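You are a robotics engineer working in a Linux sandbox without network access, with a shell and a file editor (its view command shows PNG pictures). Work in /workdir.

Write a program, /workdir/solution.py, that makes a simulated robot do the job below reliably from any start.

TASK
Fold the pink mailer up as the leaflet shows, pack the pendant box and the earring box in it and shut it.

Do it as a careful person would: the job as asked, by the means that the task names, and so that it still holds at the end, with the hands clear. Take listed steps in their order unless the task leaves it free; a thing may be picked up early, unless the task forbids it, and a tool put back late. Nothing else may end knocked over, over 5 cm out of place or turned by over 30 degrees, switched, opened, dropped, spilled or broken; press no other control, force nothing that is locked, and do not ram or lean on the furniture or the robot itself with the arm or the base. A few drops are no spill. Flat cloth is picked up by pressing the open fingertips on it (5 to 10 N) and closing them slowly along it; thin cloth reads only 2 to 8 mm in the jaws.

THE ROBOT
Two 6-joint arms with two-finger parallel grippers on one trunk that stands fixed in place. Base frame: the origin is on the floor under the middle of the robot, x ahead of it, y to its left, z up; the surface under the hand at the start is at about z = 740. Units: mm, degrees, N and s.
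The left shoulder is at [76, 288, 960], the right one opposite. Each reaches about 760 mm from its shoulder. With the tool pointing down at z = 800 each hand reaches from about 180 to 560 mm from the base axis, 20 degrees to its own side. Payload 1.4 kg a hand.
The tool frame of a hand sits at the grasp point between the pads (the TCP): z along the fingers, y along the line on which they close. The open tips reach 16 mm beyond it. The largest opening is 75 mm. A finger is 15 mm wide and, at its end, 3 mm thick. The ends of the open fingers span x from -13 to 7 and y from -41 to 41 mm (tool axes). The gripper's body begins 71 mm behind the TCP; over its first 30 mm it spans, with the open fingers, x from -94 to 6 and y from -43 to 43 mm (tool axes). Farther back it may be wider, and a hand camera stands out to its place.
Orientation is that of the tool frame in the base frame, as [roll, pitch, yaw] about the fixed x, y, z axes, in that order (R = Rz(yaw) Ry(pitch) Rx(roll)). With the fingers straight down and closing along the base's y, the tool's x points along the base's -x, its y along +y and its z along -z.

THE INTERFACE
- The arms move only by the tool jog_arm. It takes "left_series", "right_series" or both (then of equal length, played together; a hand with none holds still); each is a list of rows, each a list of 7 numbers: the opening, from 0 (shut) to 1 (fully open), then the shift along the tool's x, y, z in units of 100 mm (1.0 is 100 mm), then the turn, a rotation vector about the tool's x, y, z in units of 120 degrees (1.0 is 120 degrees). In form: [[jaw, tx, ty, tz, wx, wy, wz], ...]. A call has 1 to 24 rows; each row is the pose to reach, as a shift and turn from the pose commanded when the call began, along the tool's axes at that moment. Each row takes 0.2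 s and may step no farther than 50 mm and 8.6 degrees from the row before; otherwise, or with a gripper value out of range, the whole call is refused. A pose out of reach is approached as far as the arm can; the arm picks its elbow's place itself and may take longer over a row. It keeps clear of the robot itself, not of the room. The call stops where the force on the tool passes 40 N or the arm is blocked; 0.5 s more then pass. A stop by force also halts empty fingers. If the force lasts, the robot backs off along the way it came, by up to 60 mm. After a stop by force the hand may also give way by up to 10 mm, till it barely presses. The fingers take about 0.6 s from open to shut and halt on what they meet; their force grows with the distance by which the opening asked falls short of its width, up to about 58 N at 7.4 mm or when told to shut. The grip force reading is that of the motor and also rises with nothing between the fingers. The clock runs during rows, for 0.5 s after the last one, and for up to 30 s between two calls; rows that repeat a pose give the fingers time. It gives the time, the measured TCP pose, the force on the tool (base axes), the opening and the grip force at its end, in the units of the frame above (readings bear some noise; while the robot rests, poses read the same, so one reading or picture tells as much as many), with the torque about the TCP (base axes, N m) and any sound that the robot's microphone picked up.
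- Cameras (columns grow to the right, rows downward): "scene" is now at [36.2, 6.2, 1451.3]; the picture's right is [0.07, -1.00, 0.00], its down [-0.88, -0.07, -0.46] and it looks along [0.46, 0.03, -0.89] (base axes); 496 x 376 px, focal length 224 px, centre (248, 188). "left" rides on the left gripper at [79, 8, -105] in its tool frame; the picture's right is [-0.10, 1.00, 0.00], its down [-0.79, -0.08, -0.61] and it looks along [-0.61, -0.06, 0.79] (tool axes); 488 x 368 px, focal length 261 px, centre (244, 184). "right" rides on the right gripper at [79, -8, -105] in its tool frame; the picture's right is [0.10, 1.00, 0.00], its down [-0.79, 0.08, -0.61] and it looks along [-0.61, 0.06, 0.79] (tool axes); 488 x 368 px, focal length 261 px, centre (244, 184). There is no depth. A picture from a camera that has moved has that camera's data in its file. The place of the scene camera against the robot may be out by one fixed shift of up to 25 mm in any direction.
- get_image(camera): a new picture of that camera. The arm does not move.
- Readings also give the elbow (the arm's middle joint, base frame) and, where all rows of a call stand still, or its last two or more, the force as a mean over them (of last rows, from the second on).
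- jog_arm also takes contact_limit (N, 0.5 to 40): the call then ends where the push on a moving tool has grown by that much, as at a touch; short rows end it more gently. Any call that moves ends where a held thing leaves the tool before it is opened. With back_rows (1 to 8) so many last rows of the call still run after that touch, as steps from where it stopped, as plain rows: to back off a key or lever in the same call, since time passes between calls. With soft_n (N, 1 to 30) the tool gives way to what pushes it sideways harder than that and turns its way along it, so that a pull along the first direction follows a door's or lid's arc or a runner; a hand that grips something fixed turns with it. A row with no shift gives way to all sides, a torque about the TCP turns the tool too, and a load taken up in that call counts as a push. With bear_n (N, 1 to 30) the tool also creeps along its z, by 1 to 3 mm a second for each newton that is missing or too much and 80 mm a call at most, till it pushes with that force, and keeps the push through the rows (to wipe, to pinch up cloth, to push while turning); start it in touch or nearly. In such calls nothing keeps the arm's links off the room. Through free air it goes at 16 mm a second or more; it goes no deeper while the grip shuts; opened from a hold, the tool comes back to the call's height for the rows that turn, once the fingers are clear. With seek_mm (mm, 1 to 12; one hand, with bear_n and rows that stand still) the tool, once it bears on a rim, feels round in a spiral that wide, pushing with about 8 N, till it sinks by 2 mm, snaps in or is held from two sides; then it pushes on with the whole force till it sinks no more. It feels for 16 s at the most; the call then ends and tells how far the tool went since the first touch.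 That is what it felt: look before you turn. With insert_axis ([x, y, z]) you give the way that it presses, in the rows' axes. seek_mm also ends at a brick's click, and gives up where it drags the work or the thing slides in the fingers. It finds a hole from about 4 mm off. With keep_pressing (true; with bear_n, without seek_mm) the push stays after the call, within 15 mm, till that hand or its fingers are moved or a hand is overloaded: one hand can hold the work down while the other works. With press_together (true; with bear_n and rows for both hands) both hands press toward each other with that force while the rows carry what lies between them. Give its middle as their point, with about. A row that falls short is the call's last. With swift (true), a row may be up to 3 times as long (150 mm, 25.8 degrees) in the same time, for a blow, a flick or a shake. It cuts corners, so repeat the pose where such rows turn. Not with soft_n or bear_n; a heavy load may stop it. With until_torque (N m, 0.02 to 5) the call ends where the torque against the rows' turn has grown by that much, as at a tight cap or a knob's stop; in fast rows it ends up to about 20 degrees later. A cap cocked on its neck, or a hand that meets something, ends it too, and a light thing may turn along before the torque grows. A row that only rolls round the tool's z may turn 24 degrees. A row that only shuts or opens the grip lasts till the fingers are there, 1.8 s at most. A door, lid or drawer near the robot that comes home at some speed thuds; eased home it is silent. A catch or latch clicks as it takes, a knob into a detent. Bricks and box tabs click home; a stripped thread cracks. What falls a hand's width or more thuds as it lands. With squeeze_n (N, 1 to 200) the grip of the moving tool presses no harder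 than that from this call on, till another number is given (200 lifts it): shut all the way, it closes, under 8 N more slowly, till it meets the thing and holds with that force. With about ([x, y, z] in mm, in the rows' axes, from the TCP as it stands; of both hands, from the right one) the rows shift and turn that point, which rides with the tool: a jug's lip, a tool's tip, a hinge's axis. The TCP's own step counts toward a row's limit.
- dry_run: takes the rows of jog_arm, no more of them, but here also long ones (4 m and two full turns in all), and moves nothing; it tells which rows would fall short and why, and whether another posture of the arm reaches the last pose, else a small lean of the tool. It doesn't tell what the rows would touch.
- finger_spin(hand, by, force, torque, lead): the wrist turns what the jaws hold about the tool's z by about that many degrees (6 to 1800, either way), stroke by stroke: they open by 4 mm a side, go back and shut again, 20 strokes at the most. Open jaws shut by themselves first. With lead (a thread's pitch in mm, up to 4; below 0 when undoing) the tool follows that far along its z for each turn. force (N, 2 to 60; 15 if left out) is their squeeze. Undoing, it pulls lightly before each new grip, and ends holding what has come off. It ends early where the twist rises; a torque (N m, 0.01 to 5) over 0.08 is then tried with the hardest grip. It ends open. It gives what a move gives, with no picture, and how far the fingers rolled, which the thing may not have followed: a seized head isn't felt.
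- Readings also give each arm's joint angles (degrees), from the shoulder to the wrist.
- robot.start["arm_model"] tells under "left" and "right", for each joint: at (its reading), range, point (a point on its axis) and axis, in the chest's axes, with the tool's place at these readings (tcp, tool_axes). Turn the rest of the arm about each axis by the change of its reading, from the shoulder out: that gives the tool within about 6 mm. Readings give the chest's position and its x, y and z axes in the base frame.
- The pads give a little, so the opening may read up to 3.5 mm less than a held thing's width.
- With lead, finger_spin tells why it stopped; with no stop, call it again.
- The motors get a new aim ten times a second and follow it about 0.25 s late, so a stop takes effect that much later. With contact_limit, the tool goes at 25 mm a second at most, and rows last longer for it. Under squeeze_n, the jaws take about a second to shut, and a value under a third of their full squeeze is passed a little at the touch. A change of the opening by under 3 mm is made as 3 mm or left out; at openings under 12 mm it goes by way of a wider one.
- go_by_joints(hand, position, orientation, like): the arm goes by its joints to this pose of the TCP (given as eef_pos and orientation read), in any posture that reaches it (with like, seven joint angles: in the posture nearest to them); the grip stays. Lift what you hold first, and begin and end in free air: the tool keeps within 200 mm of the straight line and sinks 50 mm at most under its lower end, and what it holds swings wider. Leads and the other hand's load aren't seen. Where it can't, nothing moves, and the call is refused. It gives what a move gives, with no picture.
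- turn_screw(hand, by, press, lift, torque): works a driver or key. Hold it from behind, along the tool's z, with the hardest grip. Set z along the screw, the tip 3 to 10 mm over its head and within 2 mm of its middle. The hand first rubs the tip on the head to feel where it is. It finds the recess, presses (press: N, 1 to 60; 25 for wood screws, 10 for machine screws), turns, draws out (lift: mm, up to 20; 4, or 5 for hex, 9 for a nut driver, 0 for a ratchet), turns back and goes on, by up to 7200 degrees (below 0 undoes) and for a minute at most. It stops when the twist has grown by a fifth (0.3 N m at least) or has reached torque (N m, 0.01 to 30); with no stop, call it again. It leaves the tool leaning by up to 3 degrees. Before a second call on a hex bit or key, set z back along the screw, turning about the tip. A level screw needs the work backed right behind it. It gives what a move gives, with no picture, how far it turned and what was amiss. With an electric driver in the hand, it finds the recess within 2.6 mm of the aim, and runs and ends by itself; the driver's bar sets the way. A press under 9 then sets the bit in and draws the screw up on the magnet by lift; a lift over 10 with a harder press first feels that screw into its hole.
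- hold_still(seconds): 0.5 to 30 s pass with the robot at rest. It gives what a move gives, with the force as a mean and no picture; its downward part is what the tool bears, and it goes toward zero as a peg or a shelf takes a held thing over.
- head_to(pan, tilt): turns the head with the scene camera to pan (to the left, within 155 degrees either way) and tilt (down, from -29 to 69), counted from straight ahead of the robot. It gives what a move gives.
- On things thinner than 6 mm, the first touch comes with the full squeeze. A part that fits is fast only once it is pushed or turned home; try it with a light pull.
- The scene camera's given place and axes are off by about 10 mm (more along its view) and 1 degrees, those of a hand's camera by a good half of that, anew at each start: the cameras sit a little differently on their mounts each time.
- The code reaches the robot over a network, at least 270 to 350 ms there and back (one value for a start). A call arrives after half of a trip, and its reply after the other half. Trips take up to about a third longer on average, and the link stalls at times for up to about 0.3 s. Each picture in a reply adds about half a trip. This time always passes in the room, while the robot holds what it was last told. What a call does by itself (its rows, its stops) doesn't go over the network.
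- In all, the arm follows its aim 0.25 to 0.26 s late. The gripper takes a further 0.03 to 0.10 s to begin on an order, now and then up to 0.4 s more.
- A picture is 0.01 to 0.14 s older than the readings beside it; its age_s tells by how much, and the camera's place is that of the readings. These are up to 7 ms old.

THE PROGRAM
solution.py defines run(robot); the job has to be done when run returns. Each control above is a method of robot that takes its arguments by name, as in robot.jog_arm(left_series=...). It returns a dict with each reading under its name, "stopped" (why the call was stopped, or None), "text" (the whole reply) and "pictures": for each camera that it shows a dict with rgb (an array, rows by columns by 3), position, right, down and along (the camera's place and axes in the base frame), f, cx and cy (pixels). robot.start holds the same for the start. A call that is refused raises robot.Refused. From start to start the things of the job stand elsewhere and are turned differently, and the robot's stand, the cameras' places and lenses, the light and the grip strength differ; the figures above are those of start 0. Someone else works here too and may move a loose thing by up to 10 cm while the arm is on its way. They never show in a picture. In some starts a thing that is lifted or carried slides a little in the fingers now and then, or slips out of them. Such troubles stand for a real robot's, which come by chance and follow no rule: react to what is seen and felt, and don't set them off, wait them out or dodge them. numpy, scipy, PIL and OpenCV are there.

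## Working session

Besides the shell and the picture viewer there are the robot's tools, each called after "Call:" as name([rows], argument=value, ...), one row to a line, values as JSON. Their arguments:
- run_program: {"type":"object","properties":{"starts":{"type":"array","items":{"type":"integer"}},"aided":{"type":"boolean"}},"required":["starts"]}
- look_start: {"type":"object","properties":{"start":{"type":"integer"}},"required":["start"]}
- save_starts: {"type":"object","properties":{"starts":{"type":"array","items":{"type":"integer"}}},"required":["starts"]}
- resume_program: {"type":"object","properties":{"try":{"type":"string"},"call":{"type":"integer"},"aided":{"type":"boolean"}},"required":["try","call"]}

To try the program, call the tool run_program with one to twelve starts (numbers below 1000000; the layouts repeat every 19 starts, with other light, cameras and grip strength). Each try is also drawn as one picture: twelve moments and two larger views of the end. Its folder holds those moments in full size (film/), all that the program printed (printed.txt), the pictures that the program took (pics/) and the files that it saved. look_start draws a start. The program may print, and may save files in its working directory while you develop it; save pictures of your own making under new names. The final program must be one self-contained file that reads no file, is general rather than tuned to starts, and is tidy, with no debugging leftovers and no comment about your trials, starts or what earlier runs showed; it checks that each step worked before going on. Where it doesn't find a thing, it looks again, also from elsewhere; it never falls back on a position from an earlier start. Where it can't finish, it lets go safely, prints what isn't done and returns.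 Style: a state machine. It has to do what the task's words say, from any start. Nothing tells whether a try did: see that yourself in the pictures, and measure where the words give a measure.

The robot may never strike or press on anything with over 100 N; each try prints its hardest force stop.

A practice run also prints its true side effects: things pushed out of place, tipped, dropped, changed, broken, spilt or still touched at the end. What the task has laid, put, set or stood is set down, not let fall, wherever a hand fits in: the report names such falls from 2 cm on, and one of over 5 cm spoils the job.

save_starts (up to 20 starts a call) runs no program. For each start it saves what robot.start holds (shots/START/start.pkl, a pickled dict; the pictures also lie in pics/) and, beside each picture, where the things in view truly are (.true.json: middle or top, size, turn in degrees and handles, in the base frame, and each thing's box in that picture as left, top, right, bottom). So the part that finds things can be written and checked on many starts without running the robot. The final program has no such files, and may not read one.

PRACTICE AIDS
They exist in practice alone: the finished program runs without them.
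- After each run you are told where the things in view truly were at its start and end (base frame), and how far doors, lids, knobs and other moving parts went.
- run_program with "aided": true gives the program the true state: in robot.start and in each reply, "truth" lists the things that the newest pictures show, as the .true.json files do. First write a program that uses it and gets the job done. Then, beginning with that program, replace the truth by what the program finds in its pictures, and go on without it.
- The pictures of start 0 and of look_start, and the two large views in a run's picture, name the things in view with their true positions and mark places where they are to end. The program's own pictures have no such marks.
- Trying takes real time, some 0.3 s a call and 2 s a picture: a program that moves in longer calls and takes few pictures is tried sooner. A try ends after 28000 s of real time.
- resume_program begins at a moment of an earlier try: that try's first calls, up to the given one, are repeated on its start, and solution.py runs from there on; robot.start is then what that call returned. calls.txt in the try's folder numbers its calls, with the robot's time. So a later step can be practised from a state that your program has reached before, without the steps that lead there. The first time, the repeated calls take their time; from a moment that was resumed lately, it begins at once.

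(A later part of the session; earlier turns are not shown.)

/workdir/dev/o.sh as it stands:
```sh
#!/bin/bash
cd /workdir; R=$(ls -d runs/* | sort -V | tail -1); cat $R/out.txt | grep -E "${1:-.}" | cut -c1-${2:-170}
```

```bash
cd /workdir && cat src/a_geom.py src/b_arm.py src/c_mailer.py
```

```text
"""Folds the pink mailer, packs the pendant box and the earring box in it, and shuts it.

Units are mm, degrees and N. "World" is the robot's base frame. The mailer's own frame has its
origin on the table under the middle of the base, X toward the lid, Y to the left and Z up.
"""
import itertools
from dataclasses import dataclass, field, replace

import cv2
import numpy as np
from scipy.ndimage import gaussian_filter1d
from scipy.optimize import least_squares
from scipy.spatial.transform import Rotation

TABLE = 740.0
EX, EY, EZ = np.eye(3)
SIDE = {"left": 1, "right": -1}
OTHER = {"left": "right", "right": "left"}


class Trouble(Exception):
    """A step did not go as planned; the state machine looks again and decides anew."""


# ---------------------------------------------------------------- geometry

def sin(deg):
    return np.sin(np.radians(deg))


def cos(deg):
    return np.cos(np.radians(deg))


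def atan2(y, x):
    return np.degrees(np.arctan2(y, x))


def wrap(deg):
    return (deg + 180) % 360 - 180


def norm(v):
    return np.linalg.norm(v, axis=-1)


def dot(a, b):
    return np.sum(a * b, axis=-1)


def vec(x, y, z):
    return np.stack(np.broadcast_arrays(x, y, z), axis=-1).astype(float)


def turn(rotvec):
    return Rotation.from_rotvec(np.array(rotvec, float), degrees=True).as_matrix()


def rotvec(matrix):
    return Rotation.from_matrix(matrix).as_rotvec(degrees=True)


def heading(deg):
    return vec(cos(deg), sin(deg), 0)


def tool(camera, lean=0, toward=0):
    """Orientation of a hand that points down with its camera on the side `camera` (an azimuth),
    after its wrist has leant over by `lean` toward the azimuth `toward`."""
    return turn(lean * heading(toward + 90)) @ turn((camera - 180) * EZ) @ np.diag([-1.0, 1, -1])


def line(a, b, step):
    a, b = np.asarray(a, float), np.asarray(b, float)
    return np.linspace(a, b, int(norm(b - a) / step) + 2)


def sheet(corner, along, across, step):
    """Points that cover a parallelogram."""
    return (line(corner, corner + along, step)[:, None] + line(0 * across, across, step)).reshape(-1, 3)


def balls(points, radius=0.0):
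    return np.c_[points, np.full(len(points), radius)]


# ---------------------------------------------------------------- the arms

JOINT_LOW = np.array([-148.0, -88, 22, -88, 2, -118])
JOINT_HIGH = np.array([173.0, 118, 175, 88, 178, 118])
UPPER_ARM, FOREARM, ELBOW_BEND, WRIST_LINK = 264.0, 252.24, 13.755, 73.95
WRIST = np.array([-44.0, 0, -166.3])             # wrist centre in the tool frame
TIP = np.array([-2.0, 0, 16])                    # midway between the fingertips, in the tool frame
OPEN = 75.0
STIFFNESS = np.radians([80, 80, 80, 10, 10, 10])  # N m per degree of lag
PLAY = np.array([.15, .42, .35, .28, .25, .28])  # lag that friction leaves in each joint
FLEX = np.array([.07, .07, .07, .8, .8, .8])     # degrees per N m that the motors do not read
LINK_MASS = np.array([1.3, .9, .45, .4, .55])
ROOM_SIDE = 660.0                                # the arms keep within this of the robot's middle
PIVOT = np.array([400.0, 0, TABLE])


class Chain:
    """Nominal forward kinematics of an arm, for one posture or an array of them."""

    def __init__(self, hand, q):
        s = SIDE[hand]
        q = np.moveaxis(np.asarray(q, float), -1, 0)
        out = heading(-s * q[0])
        across = np.cross(EZ, out)

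        def link(angle):
            return out * sin(angle)[..., None] + EZ * cos(angle)[..., None]

        self.root = np.array([60, 300.0 * s, 960]) + 0 * out
        self.shoulder = self.root + 20 * out
        self.elbow = self.shoulder + UPPER_ARM * link(q[1])
        self.knuckle = self.elbow + FOREARM * link(q[1] + q[2] - ELBOW_BEND)
        last = link(q[1] + q[2] + q[3])
        self.wrist = self.knuckle + WRIST_LINK * last
        self.swing = np.cross(last, across)
        swing, roll = (s * (q[4] - 90))[..., None], (-s * q[5])[..., None]
        y, z = across * cos(swing) - last * sin(swing), last * cos(swing) + across * sin(swing)
        self.axes = np.stack([y * sin(roll) - self.swing * cos(roll), y * cos(roll) + self.swing * sin(roll), z], -1)
        self.tcp = self.wrist - self.axes @ WRIST
        self.joint_axes = np.stack([-s * EZ + 0 * out, across, across, across, s * self.swing, -s * z], -2)
        self.joint_places = np.stack([self.root, self.shoulder, self.elbow, self.knuckle, self.wrist, self.wrist], -2)

    def torques(self, point, force):
        """Joint torques with which `point` pushes with `force`."""
        lever = (point[..., None, :] - self.joint_places) / 1000
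        return dot(np.cross(self.joint_axes, lever), np.asarray(force, float)[..., None, :])

    def weight(self):
        """Joint torques that the arm's own weight exerts."""
        z = self.axes[..., 2]
        centres = [(self.shoulder + self.elbow) / 2, (self.elbow + self.knuckle) / 2, (self.knuckle + self.wrist) / 2,
                   self.wrist + 30 * z, self.wrist + 90 * z + 10 * self.axes[..., 0]]
        return sum(self.torques(c, -9.81 * m * EZ) * (np.arange(6) <= k + 1)
                   for k, (c, m) in enumerate(zip(centres, LINK_MASS)))


def inverse(hand, tcp, axes):
    """Nominal joint angles for TCP poses. Out of reach, the elbow comes out below its range."""
    s = SIDE[hand]
    wrist = tcp + axes @ WRIST - [60, 300.0 * s, 960]
    azimuth = atan2(wrist[..., 1], wrist[..., 0])
    out = heading(azimuth)
    across, z = np.cross(EZ, out), axes[..., 2]
    last = z - across * dot(z, across)[..., None]
    last = last / norm(last)[..., None]
    swing = atan2(dot(z, across), dot(z, last))
    y = across * cos(swing)[..., None] - last * sin(swing)[..., None]
    roll = atan2(dot(axes[..., 0], y), dot(axes[..., 1], y))
    knuckle = wrist - WRIST_LINK * last - 20 * out
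    a, b = dot(knuckle, out), knuckle[..., 2]
    c = (a * a + b * b - UPPER_ARM ** 2 - FOREARM ** 2) / (2 * UPPER_ARM * FOREARM)
    bend = np.degrees(np.arccos(np.clip(c, -1, 1))) - 100 * np.maximum(c - 1, 0)
    shoulder = atan2(a, b) - atan2(FOREARM * sin(bend), UPPER_ARM + FOREARM * cos(bend))
    elbow = bend + ELBOW_BEND
    pitch = wrap(atan2(dot(last, out), last[..., 2]) - shoulder - elbow)
    return np.stack([-s * azimuth, shoulder, elbow, pitch, 90 + s * swing, -s * roll], -1)


def joint_margin(q):
    return np.minimum(q - JOINT_LOW, JOINT_HIGH - q).min(-1)


def hand_distance(points, opening):
    """Distances of points, given in the tool frame, from the fingers and from the rest of the hand."""
    x, y, z = points[..., 0], np.abs(points[..., 1]), points[..., 2]
    depth, gap = 16 - z, y - opening / 2
    fingers = np.maximum.reduce([-depth, depth - 90, x - 6, (-6.5 - depth - x) * .707, -gap,
                                 (gap - 1.5 - .29 * depth) * .96])
    body = np.maximum.reduce([z + 71, -101 - z, x - 6, -94 - x, y - np.maximum(45, opening / 2 + 27)])
    neck = np.maximum.reduce([z + 101, -190 - z, np.hypot(x + 44, y) - 32])
    camera = np.sqrt((x - np.clip(x, -14, 81)) ** 2 + y ** 2 + (z + 108) ** 2) - 5 - 18 * (x > 55)
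    return fingers, np.minimum.reduce([body, neck, camera])


def hand_balls(opening):
    """Balls that outline a hand, in the tool frame."""
    points = [sheet(vec(-94, -max(45, opening / 2 + 27), z), 100 * EX, 2 * max(45, opening / 2 + 27) * EY, 25)
              for z in (-71, -101)]
    for s, depth in itertools.product((1, -1), (0, 20, 40, 60, 85)):
        y = s * (opening / 2 + 1.5 + .29 * depth)
        points.append(line([5.5, y, 16 - depth], [-6.5 - depth, y, 16 - depth], 25))
    return np.r_[balls(np.concatenate(points)), [[81, 0, -108, 23], [30, 0, -108, 6], [-44, 0, -130, 32]]]


def link_balls(chain):
    """Balls that outline an arm from its shoulder to its wrist."""
    places = [chain.wrist, chain.wrist - 55 * chain.swing, chain.knuckle]
    places += [chain.knuckle + (chain.elbow - chain.knuckle) * t for t in (.2, .4, .6, .8, 1)]
    places += [chain.elbow + (chain.shoulder - chain.elbow) * t for t in (.25, .5)]
    places = np.stack(places, -2)
    return np.concatenate([places, np.full(places.shape[:-1] + (1,), 38.0)], -1)


class Arm:
    """One arm: what its motors read, what it was last told, and how its true pose differs.

    `errors` holds the joints' offsets (0:6), the shift and turn of the camera on its mount (6:12),
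    those of the whole arm (12:18), and how much more than FLEX the big and small joints sag (18:20).
    """

    def __init__(self, hand, start):
        self.hand, self.errors = hand, np.zeros(20)
        self.read(start)
        chain, picture = Chain(hand, self.q), start["pictures"][hand]
        axes = Rotation.from_matrix(np.column_stack([picture[k] for k in ("right", "down", "along")])).as_matrix()
        self.mount = chain.axes.T @ (picture["position"] - chain.tcp), chain.axes.T @ axes
        self.jaw, self.drift = min(self.opening, OPEN), np.zeros(6)
        self.halt()

    def read(self, reply):
        axes = Rotation.from_euler("xyz", reply[self.hand + "_orientation"], degrees=True).as_matrix()
        self.q = inverse(self.hand, np.array(reply[self.hand + "_eef_pos"], float), axes)
        self.opening = reply[self.hand + "_opening"]

    def halt(self):
        """After a stop, the robot's command is where the arm stands."""
        self.command, self.target = self.q.copy(), self.q.copy()
        self.trim, self.push = np.zeros(6), np.zeros(6)

    def sag(self, q, errors):
        return errors[:6] + FLEX * (1 + np.repeat(errors[18:], 3)) * Chain(self.hand, q).weight()

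    def frame(self, q, errors=None):
        """True place and axes of the tool at the readings q."""
        errors = self.errors if errors is None else errors
        chain, tilt = Chain(self.hand, q + self.sag(q, errors)), turn(errors[15:18])
        return PIVOT + (chain.tcp - PIVOT) @ tilt.T + errors[12:15], tilt @ chain.axes

    def tip(self, q=None):
        tcp, axes = self.frame(self.q if q is None else q)
        return tcp + axes @ TIP, axes

    def camera(self, q, errors=None):
        errors = self.errors if errors is None else errors
        tcp, axes = self.frame(q, errors)
        return tcp + axes @ (self.mount[0] + errors[6:9]), axes @ turn(errors[9:12]) @ self.mount[1]

    def posture(self, tip, axes):
        """The readings at which the fingertips truly have this pose."""
        tilt = turn(self.errors[15:18])
        q = inverse(self.hand, PIVOT + (tip - axes @ TIP - PIVOT - self.errors[12:15]) @ tilt, tilt.T @ axes)
        return q - self.sag(q - self.errors[:6], self.errors)

    def outline(self, q, opening):
        """Balls that outline the hand and the arm in one posture."""
        (tcp, axes), hand = self.frame(q), hand_balls(opening)
        return np.r_[np.c_[tcp + hand[:, :3] @ axes.T, hand[:, 3]], link_balls(Chain(self.hand, q))]

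    def clearance(self, postures, opening, obstacles):
        """For each posture, how far the fingers and the rest of the arm keep from the obstacle balls."""
        tcp, axes = self.frame(postures)
        fingers, rest = hand_distance((obstacles[:, :3] - tcp[:, None]) @ axes, np.reshape(opening, (-1, 1)))
        links = link_balls(Chain(self.hand, postures))
        centres = links[..., :3]
        squares = dot(centres, centres)[..., None] - 2 * centres @ obstacles[:, :3].T
        arm = np.sqrt(np.abs(squares.min(1) + dot(obstacles[:, :3], obstacles[:, :3]))) - links[0, 0, 3]
        return (fingers - obstacles[:, 3]).min(1), (np.minimum(rest, arm) - obstacles[:, 3]).min(1)

    def headroom(self, postures, opening):
        """For each posture, how far the fingers and the rest of the arm keep from the table and the room's sides."""
        (tcp, axes), hand = self.frame(postures), hand_balls(opening)
        links = link_balls(Chain(self.hand, postures))
        centres = np.concatenate([tcp[:, None] + hand[:, :3] @ axes.transpose(0, 2, 1), links[..., :3]], 1)
        room = np.minimum(centres[..., 2] - TABLE, ROOM_SIDE - np.abs(centres[..., 1])) - np.r_[hand[:, 3], links[0, :, 3]]
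        tips = np.r_[hand[:, 2] > -40, np.zeros(links.shape[1], bool)]
        return room[:, tips].min(1), room[:, ~tips].min(1)


# ---------------------------------------------------------------- the mailer

CARD = 3.0
HALF_LENGTH, HALF_WIDTH, WALL = 54.0, 88.0, 63.2
EAR_HINGE, WING_HINGE, TOP_HINGE, INNER_HINGE, WALL_END = 84.7, 77.2, 151.0, 158.0, 219.2
LID_HINGE, TUCK_HINGE, TUCK_END = 117.2, 222.3, 281.0


@dataclass
class Panel:
    parent: str          # the panel it hangs on
    hinge: np.ndarray    # a point of its crease on the flat blank
    outward: np.ndarray  # the way it lies from that crease on the flat blank
    outline: np.ndarray  # its corners on the flat blank, anticlockwise

    def __post_init__(self):
        self.hinge, self.outward = vec(*self.hinge, CARD / 2), vec(*self.outward, 0)
        outline = np.array(self.outline, np.float32)
        self.outline = (outline if cv2.contourArea(outline, True) > 0 else outline[::-1]).astype(float)
        corner, size = outline.min(0), np.ptp(outline, axis=0)
        grid = sheet(vec(*corner, 0), size[0] * EX, size[1] * EY, 14)[:, :2]
        inside = [p for p in grid if cv2.pointPolygonTest(outline, tuple(p), True) > 5]
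        rim = [line(a, b, 8)[1:] for a, b in zip(outline, np.roll(outline, -1, 0))]
        points = np.concatenate(rim + [np.reshape(inside, (-1, 2))])
        self.points = vec(*points.T, CARD / 2)


def blank():
    """The panels of the flat mailer; each comes after the one it hangs on."""
    def both_halves(half):
        return half + [(x, -y) for x, y in half[::-1]]

    notch = [(-LID_HINGE + 10.7 * sin(a), 10.7 * cos(a)) for a in (0, 30, 60, 85)]
    rounding = [(259 + 22 * sin(a), 50.8 + 22 * cos(a)) for a in (0, 22.5, 45, 67.5, 90)]
    ear = [(57.4, EAR_HINGE), (115.2, EAR_HINGE), (113.6, 110.3), (99.3, 135), (61, 135), (57.4, 131.3)]
    wing = [(216, WING_HINGE), (197.3, 131.3), (164.3, 131.3), (150, 121.5), (139, 112), (130.5, 102), (125, 93),
            (121.5, 85), (120.3, WING_HINGE)]
    tab = [(48.4, WALL_END), (38, WALL_END), (38, 222), (19, 222), (19, WALL_END)]
    inner = [(51.4, INNER_HINGE)] + tab + [(-x, y) for x, y in tab[::-1]] + [(-51.4, INNER_HINGE)]
    panels = {
        "base": Panel("", (0, 0), (1, 0), both_halves([(-HALF_LENGTH, HALF_WIDTH), (HALF_LENGTH, HALF_WIDTH)])),
        "front wall": Panel("base", (-HALF_LENGTH, 0), (-1, 0),
                            both_halves([(-HALF_LENGTH, EAR_HINGE), (-LID_HINGE, EAR_HINGE)] + notch)),
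        "back wall": Panel("base", (HALF_LENGTH, 0), (1, 0),
                           both_halves([(HALF_LENGTH, EAR_HINGE), (LID_HINGE, EAR_HINGE)])),
        "lid": Panel("back wall", (LID_HINGE, 0), (1, 0),
                     both_halves([(LID_HINGE, WING_HINGE), (TUCK_HINGE, WING_HINGE)])),
        "tuck flap": Panel("lid", (TUCK_HINGE, 0), (1, 0), both_halves([(TUCK_HINGE, 72.8)] + rounding)),
    }
    for side, s in SIDE.items():
        def add(name, parent, hinge, outline):
            panels[f"{side} {name}"] = Panel(parent, (0, s * hinge), (0, s), np.array(outline) * [1, s])

        add("front ear", "front wall", EAR_HINGE, np.array(ear) * [-1, 1])
        add("back ear", "back wall", EAR_HINGE, ear)
        add("lid wing", "lid", WING_HINGE, wing)
        add("outer wall", "base", HALF_WIDTH,
            [(55.6, HALF_WIDTH), (55.6, TOP_HINGE), (-55.6, TOP_HINGE), (-55.6, HALF_WIDTH)])
        add("wall top", f"{side} outer wall", TOP_HINGE,
            [(55.6, TOP_HINGE), (55.6, INNER_HINGE), (-55.6, INNER_HINGE), (-55.6, TOP_HINGE)])
        add("inner wall", f"{side} wall top", INNER_HINGE, inner)
    return panels


PANELS = blank()
CREASES = [name for name in PANELS if name != "base"]


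@dataclass
class Mailer:
    """Where the mailer stands, and how far each of its creases is folded."""
    x: float
    y: float
    yaw: float
    folds: dict = field(default_factory=lambda: dict.fromkeys(CREASES, 0.0))

    @property
    def origin(self):
        return vec(self.x, self.y, TABLE)

    @property
    def axes(self):
        return turn(self.yaw * EZ)

    def world(self, points):
        return self.origin + np.asarray(points, float) @ self.axes.T

    def local(self, points):
        return (points - self.origin) @ self.axes

    def folded(self, folds):
        return replace(self, folds={**self.folds, **folds})

    def frames(self):
        """For each panel, the turn and shift that take it from the flat blank to the mailer's frame."""
        frames = {"base": (np.eye(3), np.zeros(3))}
        turns = turn([self.folds[name] * np.cross(PANELS[name].outward, EZ) for name in CREASES])
        for name, fold in zip(CREASES, turns):
            panel = PANELS[name]
            axes, shift = frames[panel.parent]
            frames[name] = axes @ fold, shift + axes @ (panel.hinge - fold @ panel.hinge)
        return frames

    def place(self, name, point):
        """Where a point of the flat blank, riding on that panel, is in the mailer's frame."""
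        axes, shift = self.frames()[name]
        return shift + np.asarray(point, float) @ axes.T

    def outline(self, names=PANELS):
        frames = self.frames()
        points = [frames[name][1] + PANELS[name].points @ frames[name][0].T for name in names]
        return balls(self.world(np.concatenate(points)), CARD / 2)
```

```bash
cd /workdir && cat src/e_motion.py
```

```text
# ---------------------------------------------------------------- moving the arms

ROBOT_BODY = np.r_[balls(sheet(vec(100, -430, 880), 62 * EX, 860 * EY, 25), 14),
                   balls(sheet(vec(150, -430, 780), 70 * EZ, 860 * EY, 25), 23)]
PARK = {hand: (vec(300, 400 * s, 960), tool(180 + 15 * s)) for hand, s in SIDE.items()}


@dataclass
class Aim:
    """A pose for a hand, in the mailer's frame."""
    place: np.ndarray          # where the working point is to be
    axes: np.ndarray
    jaw: float = 0.0           # opening in mm
    force: tuple = (0, 0, 0)   # what the working point is to push with
    point: tuple = (0, 0, 0)   # the working point, from midway between the tips, in the tool's axes

    def moved(self, shift, **changes):
        return replace(self, place=np.add(self.place, shift), **changes)

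    def drawn_back(self, distance, **changes):
        return self.moved(-distance * self.axes[:, 2], **changes)

    def tip(self, mailer):
        return mailer.world(self.place - self.axes @ self.point), mailer.axes @ self.axes


class Motion:
    """Moves the soft arms: each command leads its target by the friction and the load to be expected."""

    def __init__(self, robot):
        self.robot = robot
        self.arms = {hand: Arm(hand, robot.start) for hand in SIDE}
        self.mailer = None
        self.things = {}

    # -- commands

    def jog(self, series, **options):
        """Plays (joint command, opening) rows of equal number for one hand or both."""
        rows, last = {hand: [] for hand in series}, {hand: self.arms[hand].command for hand in series}
        for step in zip(*series.values()):
            ends = [Chain(hand, [last[hand], q]) for hand, (q, _) in zip(series, step)]
            parts = 1 + int(max(max(norm(c.tcp[1] - c.tcp[0]) / 45, norm(rotvec(c.axes[0].T @ c.axes[1])) / 8)
                                for c in ends))
            for hand, (q, jaw) in zip(series, step):
                rows[hand] += [(between, jaw) for between in np.linspace(last[hand], q, parts + 1)[1:]]
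                last[hand] = q
        for first in range(0, len(rows[hand]), 24):
            arguments = {}
            for hand in rows:
                arm, (commands, jaws) = self.arms[hand], zip(*rows[hand][first:first + 24])
                start, chain = Chain(hand, arm.command), Chain(hand, commands)
                arguments[hand + "_series"] = np.c_[np.clip(np.array(jaws) / OPEN, 0, 1),
                                                    (chain.tcp - start.tcp) @ start.axes / 100,
                                                    rotvec(start.axes.T @ chain.axes) / 120].tolist()
                arm.command, arm.jaw = commands[-1], jaws[-1]
            self.take(self.robot.jog_arm(**arguments, **options))

    def take(self, reply):
        for arm in self.arms.values():
            arm.read(reply)
        if reply["stopped"] or "short" in reply["text"]:
            for arm in self.arms.values():
                arm.halt()
            raise Trouble(f"an arm stopped: {reply['stopped'] or 'it fell short of its aim'}")

    def lead(self, hand, targets, jaws, pushes):
        arm, rows = self.arms[hand], []
        if (joint_margin(np.array(targets)) < np.minimum(1, joint_margin(arm.target) - .5)).any():
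            raise Trouble(f"the {hand} hand cannot reach its aim")
        for q, jaw, push in zip(targets, jaws, pushes):
            arm.drift = np.clip(arm.drift + (q - arm.target) / .1, -1, 1)
            arm.target, arm.push = q, push
            rows.append((q + PLAY * arm.drift + arm.trim + push * (1 / STIFFNESS + FLEX), jaw))
        return rows

    def move(self, step=12, least=1, **aims):
        """Takes one hand or both through their aims in straight lines, `step` mm a row."""
        series = {hand: [] for hand in aims}
        for ends in zip(*aims.values()):
            legs = [(self.arms[hand].tip(self.arms[hand].target), aim.tip(self.mailer))
                    for hand, aim in zip(aims, ends)]
            count = max(least, *(int(max(norm(b[0] - a[0]), 3 * norm(rotvec(a[1].T @ b[1]))) / step) + 1
                                 for a, b in legs))
            share = np.linspace(0, 1, count + 1)[1:, None]
            for hand, aim, (a, b) in zip(aims, ends, legs):
                arm = self.arms[hand]
                targets = arm.posture(a[0] + share * (b[0] - a[0]), a[1] @ turn(share * rotvec(a[1].T @ b[1])))
                chain = Chain(hand, targets[-1])
                push = chain.torques(chain.tcp + chain.axes @ (TIP + aim.point), self.mailer.axes @ aim.force)
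                series[hand] += self.lead(hand, targets, arm.jaw + share[:, 0] * (aim.jaw - arm.jaw),
                                          arm.push + share * (push - arm.push))
                arm.jaw = aim.jaw
        self.jog(series)

    def grip(self, hand, jaw, squeeze=200):
        self.jog({hand: [(self.arms[hand].command, jaw)]}, squeeze_n=squeeze)
        return self.arms[hand].opening

    def settle(self, hand, within=1.2):
        """In free air, trims away what friction has left between the target and the readings."""
        arm = self.arms[hand]
        for _ in range(4):
            if norm(arm.tip()[0] - arm.tip(arm.target)[0]) < within:
                return
            miss = arm.target - arm.q
            off = np.abs(miss) > .08
            arm.drift = np.where(off, np.clip(arm.drift + 1.2 * np.sign(miss), -1, 1), arm.drift)
            arm.trim = arm.trim + .7 * miss * off
            self.jog({hand: self.lead(hand, [arm.target], [arm.jaw], [arm.push])})

    def where(self, hand, point=(0, 0, 0)):
        """Where a working point of the hand has got to, in the mailer's frame."""
        arm = self.arms[hand]
        tip, axes = arm.tip(arm.q - FLEX * arm.push)
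        return self.mailer.local(tip + axes @ point)

    # -- free moves

    def posture(self, hand, aim):
        return self.arms[hand].posture(*aim.tip(self.mailer))

    def obstacles(self, hand):
        other = self.arms[OTHER[hand]]
        around = [ROBOT_BODY, other.outline(other.q, other.jaw) + [0, 0, 0, 15], *self.things.values()]
        return np.concatenate(around + ([self.mailer.outline()] if self.mailer else []))

    def room(self, hand, postures, jaw, obstacles):
        arm = self.arms[hand]
        return np.min([*arm.clearance(postures, jaw, obstacles), *arm.headroom(postures, jaw)], axis=0)

    def route(self, hand, goal, jaw):
        """Postures between which the arm can go straight by its joints without touching anything."""
        arm, obstacles = self.arms[hand], self.obstacles(hand)
        ends = np.array([arm.target, goal])
        at_ends, tips = self.room(hand, ends, jaw, obstacles), arm.tip(ends)[0]
        chance = np.random.default_rng(0)

        def spare(postures):
            needed = np.minimum(18, (at_ends[:, None] - 2 + .15 * norm(arm.tip(postures)[0] - tips[:, None])).min(0))
            return np.minimum(self.room(hand, postures, jaw, obstacles) - needed, joint_margin(postures) - 1)

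        def free(a, b):
            postures = np.linspace(a, b, int(np.abs(b - a).max() / 2) + 4)
            return all((spare(postures[k::4]) >= 0).all() for k in (2, 0, 1))

        def ways_out(q):
            tip, axes = arm.tip(q)
            shifts = [-b * axes[:, 2] + u * EZ for b, u in ((70, 0), (0, 60), (50, 70), (0, 140), (130, 40))]
            return [[q]] + [[q, p] for p in arm.posture(tip + np.array(shifts), axes) if free(q, p)]

        def grown(tree):
            way = tree[chance.integers(len(tree))]
            tip, axes = arm.tip(way[-1])
            postures = arm.posture(tip + chance.normal(size=(12, 3)) * 45 + 20 * EZ,
                                   turn(chance.normal(size=(12, 3)) * 10) @ axes)
            best = postures[spare(postures).argmax()]
            return [way + [best]] if free(way[-1], best) else []

        outs, ins, park = ways_out(ends[0]), ways_out(goal), arm.posture(*PARK[hand])
        tried = set()
        for _ in range(250):
            for (i, out), (k, into) in itertools.product(enumerate(outs), enumerate(ins)):
                if (i, k) not in tried and (max(i, k) < 6 or i == len(outs) - 1 and k < 4 or k == len(ins) - 1 and i < 4):
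                    tried.add((i, k))
                    if free(out[-1], into[-1]):
                        return out[1:] + into[::-1]
            homeward = [next((way for way in tree[:-4:-1] + tree[:6] if free(way[-1], park)), None) for tree in (outs, ins)]
            if all(homeward):
                return homeward[0][1:] + [park] + homeward[1][::-1]
            outs, ins = (tree + ([] if way else grown(tree)) for tree, way in zip((outs, ins), homeward))
        raise Trouble(f"the {hand} hand finds no free way")

    def swing(self, hand, goal, jaw):
        """Takes an arm through free air to a posture."""
        arm = self.arms[hand]
        if joint_margin(goal) < 1:
            raise Trouble(f"the {hand} hand cannot reach its aim")
        targets, last = [], arm.target
        for q in self.route(hand, goal, max(jaw, arm.jaw)):
            share = np.linspace(0, 1, int(np.abs(q - last).max() / 5) + 3)[1:, None]
            targets += list(last + (q - last) * (share + share ** 2 * (3 - 2 * share)) / 2)
            last = q
        arm.trim = np.zeros(6)
        self.jog({hand: self.lead(hand, targets, np.linspace(arm.jaw, jaw, len(targets)), np.zeros((len(targets), 6)))})

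    def travel(self, hand, aim):
        self.swing(hand, self.posture(hand, aim), aim.jaw)

    def park(self, hand):
        self.swing(hand, self.arms[hand].posture(*PARK[hand]), self.arms[hand].jaw)
```

```bash
cd /workdir && cat src/f_strokes.py
```

```text
# ---------------------------------------------------------------- planning strokes

LEANS = [(0, 0)] + list(itertools.product((12, 24, 36, 46, 55, 64), range(0, 360, 20)))
POSES = np.array([tool(camera, *lean) for camera in range(0, 360, 15) for lean in LEANS])
FINGER = 3.0         # thickness of a fingertip
ELASTIC = 13.0       # a crease springs back fully from this angle


def corner(axes, way):
    """The point of the shut fingertips that leads when they move that way."""
    lead = np.clip(np.einsum("...i,...ij->...j", way, axes) / .15, -1, 1)
    return vec(1.75 + 6.25 * lead[..., 0], 2 * lead[..., 1], 0)


def lacking(have, need):
    """Cost of having less room than is wanted."""
    return 10 * (np.maximum(need - have, 0) / need) ** 2 + 20 * np.maximum(-have, 0) / need


@dataclass
class Mark:
    """One moment of a stroke: how the mailer stands, where the fingertip is and how it pushes."""
    mailer: Mailer
    place: np.ndarray
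    way: np.ndarray
    force: float = 0.0
    gap: float = 0.0     # how far the fingers keep from the card
    slack: float = 8.0   # how far the tip may stay short of its place because the finger's flank touches first

    def ahead(self, gap=10):
        return replace(self, place=self.place - gap * self.way, force=0, gap=gap)


class Strokes(Motion):
    """Chooses how to hold a hand so that only its fingertips touch the card, and does the basic strokes."""

    def postures(self, hand, places, axes, points=(0, 0, 0)):
        tips = places - np.einsum("...ij,...j->...i", axes, np.asarray(points, float))
        return self.arms[hand].posture(self.mailer.world(tips), self.mailer.axes @ axes)

    def cost(self, hand, postures, jaw, card, untouched=None, others=None, force=(0, 0, 0)):
        """How cramped each posture is, among the card, the other things and the balls `others`."""
        arm, chain = self.arms[hand], Chain(hand, postures)
        commands = postures + (1 / STIFFNESS + FLEX) * chain.torques(chain.tcp + chain.axes @ TIP, force @ self.mailer.axes.T)
        cost = 3 * lacking(np.minimum(joint_margin(postures), joint_margin(commands) + 5), 16)
        cost += lacking(arm.headroom(postures, jaw)[1], 20)
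        cost += lacking(np.min(arm.clearance(postures, jaw, np.concatenate([ROBOT_BODY, *self.things.values()])), 0), 30)
        if np.any(force):
            cost += 3 * lacking(np.min(arm.clearance(commands, jaw, ROBOT_BODY), 0), 15)
        cost += lacking(arm.clearance(postures, jaw, card)[1], 26)
        if untouched is not None and len(untouched):
            cost += lacking(arm.clearance(postures, jaw, untouched)[0], 14)
        if others is not None:
            cost += lacking(np.min(arm.clearance(postures, jaw, others), 0) - 25, 40)
        return cost

    def standing(self, mailer, but=()):
        """The card that stands clear of the table."""
        card = mailer.outline([name for name in PANELS if name not in but] + ["base"])
        return card[card[:, 2] > TABLE + 2 * CARD]

    def best(self, hand, options, touched=(), others=None, bias=0):
        """Of several lists of aims, the one that leaves the most room."""
        costs = np.zeros(len(options)) + bias
        for aims in zip(*options):
            postures = self.postures(hand, *(np.array([getattr(a, k) for a in aims]) for k in ("place", "axes", "point")))
            able = (joint_margin(postures) > 3) & np.isfinite(costs)
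            costs[~able] = np.inf
            if able.any():
                costs[able] += self.cost(hand, postures[able], aims[0].jaw, self.mailer.outline(),
                                         self.standing(self.mailer, touched), others,
                                         np.array([a.force for a in aims])[able])
        self.note(hand, costs.min(), options[costs.argmin()])
        if costs.min() > 150:
            self.explain(hand, options)
            raise Trouble(f"the {hand} hand has no room for its stroke")
        return options[costs.argmin()]

    def plan(self, hand, marks, touched, others=None, poses=POSES):
        """Aims with which the shut fingers push the touched panels through the marks."""
        arm, steps = self.arms[hand], []
        for mark in marks:
            points = corner(poses, mark.way)
            able = joint_margin(self.postures(hand, mark.place, poses, points)) > 4
            axes, points, back = poses[able], points[able], np.full(able.sum(), 40.0)
            pushed = mark.mailer.outline(touched)
            for _ in range(7):
                postures = self.postures(hand, mark.place - back[:, None] * mark.way, axes, points)
                back = np.clip(back - arm.clearance(postures, 0, pushed)[0] + .7 * mark.gap, 0, 40)
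            postures = self.postures(hand, mark.place - back[:, None] * mark.way, axes, points)
            cost = self.cost(hand, postures, 0, mark.mailer.outline(), self.standing(mark.mailer, touched), others,
                             mark.force * mark.way)
            cost += (back / mark.slack) ** 2 + lacking(arm.headroom(postures, 0)[0], 4) + 1e3 * (joint_margin(postures) < 3)
            kept = np.argsort(cost)[:500]
            steps.append([values[kept] for values in (cost, postures, axes, points, back)])
        if min(len(step[0]) for step in steps) == 0:
            raise Trouble(f"the {hand} hand cannot reach the {touched[0]}")
        total, links = steps[0][0], []
        for before, after in zip(steps, steps[1:]):
            change = after[1][:, None] - before[1]
            ways = total + dot(change, change) / 300
            links.append(ways.argmin(1))
            total = ways.min(1) + after[0]
        if total.min() > 150:
            raise Trouble(f"the {hand} hand has no room at the {touched[0]}")
        chosen = [total.argmin()]
        for link in links[::-1]:
            chosen.insert(0, link[chosen[0]])
        aims = [Aim(mark.place - back[k] * mark.way, axes[k], 0, mark.force * mark.way, points[k])
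                for mark, (_, _, axes, points, back), k in zip(marks, steps, chosen)]
        self.note(hand, np.array([s[0][k] for s, k in zip(steps, chosen)]), aims, [s[4][k] for s, k in zip(steps, chosen)])
        return aims

    def swept(self, hand, aims):
        return np.concatenate([self.arms[hand].outline(self.posture(hand, aim), aim.jaw) for aim in aims])

    def mark_on(self, name, angle, point, moment, panel=None):
        """The mark for pushing from outside on a point of the flat blank, with the crease `name` at that angle."""
        mailer = self.mailer.folded({name: angle})
        axes, shift = mailer.frames()[panel or name]
        radius = (vec(*point, 0) - PANELS[name].hinge) @ PANELS[name].outward
        bent = np.clip((angle - self.mailer.folds[name]) / ELASTIC, 0, 1)
        return Mark(mailer, shift + axes @ vec(*point, 0), axes[:, 2], bent * moment / radius)

    # -- holding the card down

    def hold(self, hand, places, card, others, force=20):
        """Pins the mailer to the table with shut fingers, clear of the given card and of the balls `others`."""
        poses = POSES[::3][POSES[::3, 2, 2] < -cos(47)]
        options = [[Aim(vec(*place, CARD), axes, 0, -force * EZ, corner(axes, -EZ))] for place in places for axes in poses]
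        postures = np.concatenate([self.postures(hand, vec(*place, CARD), poses, corner(poses, -EZ)) for place in places])
        able = joint_margin(postures) > 8
        bias = np.tile(8 * (1 + poses[:, 2, 2]), len(places)) + np.where(able, 0, np.inf)
        bias[able] += self.cost(hand, postures[able], 0, card, card)
        aim = replace(self.best(hand, options, others=others, bias=bias)[0], force=0 * EZ)
        self.travel(hand, aim.moved(25 * EZ))
        self.move(**{hand: [aim.moved(3 * EZ)]})
        self.settle(hand, 2)
        self.move(least=2, **{hand: [replace(aim, force=-f * EZ) for f in (3, force / 2, force)]})
        return aim

    def let_go(self, hand, aim):
        self.move(least=2, **{hand: [replace(aim, force=-3 * EZ), aim.moved(25 * EZ)]})

    # -- lifting a flat panel by its edge

    def hook(self, hand, edges, azimuth, angle=30, press=20, squeeze=7):
        """One fingertip pins the card behind a crease while the other draws the panel's edge up."""
        out, axis, half = heading(azimuth), heading(azimuth + 90), 37.0

        def aim(edge, axes, swing=0, width=half, force=0, share=1, jaw=None):
            way = np.sign(axes[:, 1] @ out)
            pin = corner(axes, -EZ) * EX - way * width * EY
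            point = pin + way * width * (1 - share) * EY
            axes = turn(-swing * axis) @ axes
            place = vec(*edge, CARD) - 2 * half * out + axes @ (point - pin)
            return Aim(place, axes, 2 * width if jaw is None else jaw, -force * EZ, point)

        starts = [(edge, turn(2.4 * axis) @ turn(tilt * out) @ tool(azimuth + side), abs(tilt))
                  for edge in edges for tilt in range(-30, 31, 10) for side in (90, -90)]
        options = [[aim(edge, axes, force=press), aim(edge, axes, angle, force=press)] for edge, axes, _ in starts]
        chosen = self.best(hand, options, bias=[(t / 15) ** 2 for *_, t in starts])
        start = next(s[:2] for s, option in zip(starts, options) if option is chosen)
        feeler = aim(*start, -2, share=-1).moved(2.6 * EZ)
        self.travel(hand, feeler.moved(7 * out + 30 * EZ))
        self.move(**{hand: [feeler.moved(7 * out + 3 * EZ)]})
        self.settle(hand)
        self.move(least=3, **{hand: [feeler.moved(7 * out, force=-2.5 * EZ), feeler.moved(-3 * out, force=-2.5 * (EZ + out))]})
        self.show(hand)
        shift = (self.where(hand, feeler.point) - feeler.place) * [1, 1, 0]
        self.move(least=2, **{hand: [aim(*start, force=f, share=s).moved(shift) for f, s in ((press / 2, .2), (press, .6))]})
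        width = min(half, (self.grip(hand, 0, squeeze) or 70) / 2)
        self.show(hand)
        self.move(step=24, **{hand: [aim(*start, swing, width, press, 1, 0).moved(shift) for swing in (0, angle)]})
        self.look_held(hand)
        self.grip(hand, OPEN)
        self.move(**{hand: [aim(*start, .6 * angle).moved(shift), aim(*start, .5 * angle).moved(shift + 45 * EZ)]})

    def scoop(self, name, edge, depth, slope, axes):
        """Aims that slip one finger under a panel's raised edge, tilt the panel to `slope` and close on it."""
        jaw, edge, out = 24, vec(*edge, 0), PANELS[name].outward
        lower = corner(axes, -EZ) * EX - np.sign(axes[2, 1]) * jaw / 2 * EY
        held = self.mailer.folded({name: slope}).place(name, edge - depth * out + CARD / 2 * EZ)
        aim = Aim(edge + 7 * out + FINGER * abs(axes[2, 1]) * EZ, axes, jaw, point=lower)
        return [aim, aim.moved(-13 * out + 1.5 * EZ), replace(aim, place=held, force=EZ - out),
                Aim(held, axes, CARD + 2, EZ - out, lower * EX)]

    def slip_under(self, hand, aims):
        """Feels for the table at the first aim, and goes through the others from just above it."""
        self.travel(hand, aims[0].moved(25 * EZ))
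        self.move(**{hand: [aims[0].moved(5 * EZ)]})
        self.settle(hand)
        self.move(least=4, **{hand: [aims[0].moved(-3 * EZ, force=-1.5 * EZ)]})
        shift = (self.where(hand, aims[0].point) - aims[0].place) * EZ
        print('   table at', shift)
        self.move(least=2, **{hand: [aims[0].moved(shift + 2 * EZ)]})
        self.settle(hand, 1)
        self.show(hand)
        self.move(step=4, least=2, **{hand: [aim.moved(shift) for aim in aims[1:]]})

    def riding(self, aim, name, before, after):
        """Where an aim that rides on a panel comes to when the folds change."""
        (a, p), (b, q) = (self.mailer.folded(folds).frames()[name] for folds in (before, after))
        return replace(aim, place=b @ a.T @ (aim.place - p) + q, axes=b @ a.T @ aim.axes)

    # -- carrying the blank

    def carry(self, x, y, yaw, spot, clamp=5, press=3):
        """Clamps the blank between both hands, by an edge on either side, and slides it over the table."""
        start, goal = self.mailer, Mailer(x, y, yaw, self.mailer.folds)
        aims = {}
        for hand, s in SIDE.items():
            options = []
            for tilt in range(0, 45, 5):
                axes = turn(-tilt * EY) @ tool(180, 11, 90 * s)
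                aim = Aim(vec(spot[0], s * (spot[1] + 1.5), 0), axes, point=(7.5 * min(1, tilt / 10), 0, 0))
                options.append([aim, self.carried(aim, goal)])
            aims[hand] = self.best(hand, options, PANELS, bias=np.arange(len(options)) * .3)[0]
            self.travel(hand, aims[hand].moved((0, 12 * s, 30)))

        def both(make):
            return {hand: make(aims[hand], s) for hand, s in SIDE.items()}

        def along(aim, s):
            poses = np.linspace([start.x, start.y, start.yaw], [x, y, yaw], 9)[1:]
            path = [self.carried(replace(aim, force=(0, -s * clamp, -press)), Mailer(*pose)) for pose in poses]
            way = path[-1].place - aim.place
            return [replace(a, force=a.force + .9 * press * way / max(norm(way), 20)) for a in path]

        self.move(step=6, **both(lambda a, s: [a.moved(12 * s * EY, force=-press * EZ)]))
        self.move(step=3, least=4, **both(lambda a, s: [replace(a, force=(0, -s * f, -press)) for f in (3, clamp + 1)]))
        self.show(*SIDE)
        self.move(step=8, **both(along))
        self.mailer = goal
        self.show(*SIDE)
        self.move(step=8, least=3, **both(lambda a, s: [a.moved(12 * s * EY, force=-EZ), a.moved((0, 24 * s, 8)),
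                                                        a.moved((0, 28 * s, 50))]))

    def carried(self, aim, goal):
        """Where an aim that rides with the mailer comes to when the mailer goes to `goal`."""
        spin = self.mailer.axes.T @ goal.axes
        return replace(aim, place=self.mailer.local(goal.world(aim.place)), axes=spin @ aim.axes, force=spin @ aim.force)
```

Call:
resume_program(try="038_start4", call=131, aided=true)

```text
start 4: the program ran to its end; ended at 308 s after 3 calls; force stops 0; side effects: mailer right side is still touched; picture: runs/051_start4/film.png
truly, at the start (base frame, mm): pink mailer middle [424.0, -25.0, 741.0], turned -105.0 degrees; pendant box middle [517.0, -282.0, 757.0], turned -56.0 degrees; pink mailer inside top [428.0, -26.0, 743.0], turned -105.0 degrees; earring box middle [430.0, -341.0, 757.0], turned -56.0 degrees; pink mailer left inner wall middle [472.0, 158.0, 741.0], turned to 0.0 degrees (shut 90.0, open 0.0); pink mailer left front ear middle [370.0, 101.0, 741.0], turned to -0.0 degrees (shut 90.0, open 0.0); pink mailer left wall top middle [463.0, 125.0, 741.0], turned to 0.0 degrees (shut 90.0, open 0.0); pink mailer left outer wall middle [454.0, 91.0, 741.0], turned to -0.0 degrees (shut 90.0, open 0.0); order board middle [476.0, -310.0, 744.0], turned -56.0 degrees; pink mailer right inner wall middle [376.0, -208.0, 741.0], turned to 0.0 degrees (shut 90.0, open 0.0); pink mailer right wall top middle [384.0, -175.0, 741.0], turned to 0.0 degrees (shut 90.0, open 0.0); pink mailer front wall middle [341.0, -3.0, 741.0], turned to 0.0 degrees (shut 90.0, open 0.0)
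truly, at the end (base frame, mm): pink mailer middle [411.0, 245.0, 741.0], turned -92.0 degrees; pink mailer inside top [415.0, 245.0, 743.0], turned -92.0 degrees; pink mailer right wall top middle [406.0, 90.0, 742.0], turned to 0.9 degrees (shut 90.0, open 0.0); pink mailer right outer wall middle [407.0, 125.0, 741.0], turned to -0.0 degrees (shut 90.0, open 0.0); pink mailer right inner wall middle [405.0, 56.0, 746.0], turned to 7.6 degrees (shut 90.0, open 0.0); pink mailer right front ear middle [339.0, 140.0, 769.0], turned to 21.3 degrees (shut 90.0, open 0.0); pink mailer right back ear middle [474.0, 135.0, 770.0], turned to -18.5 degrees (shut 90.0, open 0.0); pink mailer right lid wing middle [481.0, 143.0, 856.0], turned to 0.1 degrees (shut 90.0, open 0.0); pink mailer front wall middle [336.0, 247.0, 764.0], turned to 46.9 degrees (shut 90.0, open 0.0); pink mailer back wall middle [470.0, 243.0, 773.0], turned to 80.2 degrees (shut 90.0, open 0.0); pink mailer lid middle [484.0, 243.0, 855.0], turned to 0.3 degrees (shut 90.0, open 0.0); pink mailer left front ear middle [340.0, 356.0, 764.0], turned to 0.1 degrees (shut 90.0, open 0.0); pink mailer left lid wing middle [479.0, 342.0, 857.0], turned to 20.3 degrees (shut 90.0, open 0.0); pink mailer tuck flap middle [497.0, 242.0, 934.0], turned to 0.3 degrees (shut 90.0, open 0.0); pink mailer left wall top middle [416.0, 400.0, 742.0], turned to 0.1 degrees (shut 90.0, open 0.0); pink mailer left outer wall middle [415.0, 365.0, 742.0], turned to 0.1 degrees (shut 90.0, open 0.0)
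truly, parts that move: pink mailer left inner wall turns from 90 (shut) to 0 (open) degrees: 0 at the start, 0 to 0 on the way, -0 at the end; pink mailer left front ear turns from 90 (shut) to 0 (open) degrees: -0 at the start, -0 to 0.1 on the way, 0.1 at the end; pink mailer left wall top turns from 90 (shut) to 0 (open) degrees: 0 at the start, 0 to 0.1 on the way, 0.1 at the end; pink mailer left outer wall turns from 90 (shut) to 0 (open) degrees: -0 at the start, -0 to 0.2 on the way, 0.1 at the end; pink mailer right inner wall turns from 90 (shut) to 0 (open) degrees: 0 at the start, -0.1 to 26.3 on the way, 7.6 at the end; pink mailer right wall top turns from 90 (shut) to 0 (open) degrees: 0 at the start, -0.8 to 4.7 on the way, 0.9 at the end; pink mailer front wall turns from 90 (shut) to 0 (open) degrees: 0 at the start, -0.8 to 91 on the way, 46.9 at the end; pink mailer left back ear turns from 90 (shut) to 0 (open) degrees: 0 at the start, -40.2 to 0.3 on the way, -18.5 at the end
FAILED ^^^^^^^^^^^^^
  File "solution.py", line 453, in take
    raise Trouble(f"an arm stopped: {reply['stopped'] or 'it fell short of its aim'}")
<run_path>.Trouble: an arm stopped: stopped in row 6 (right hand): the arm was blocked (hand on something outside); the commanded pose is now the measured one
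```

```bash
cd /workdir && dev/o.sh "^[^p]" 200
```

```text
TEXT 134 stopped in row 6 (right hand): the arm was blocked (hand on something outside); the commanded pose is now the measured one None []
"solution.py", line 1081, in overfold hold = s.hold(OTHER[h], holds, np.concatenate([s.standing(m.mailer) for m in marks]), s.swept(h, aims)) File "solution.py", line 720, in hold self.move(least=2, *
```

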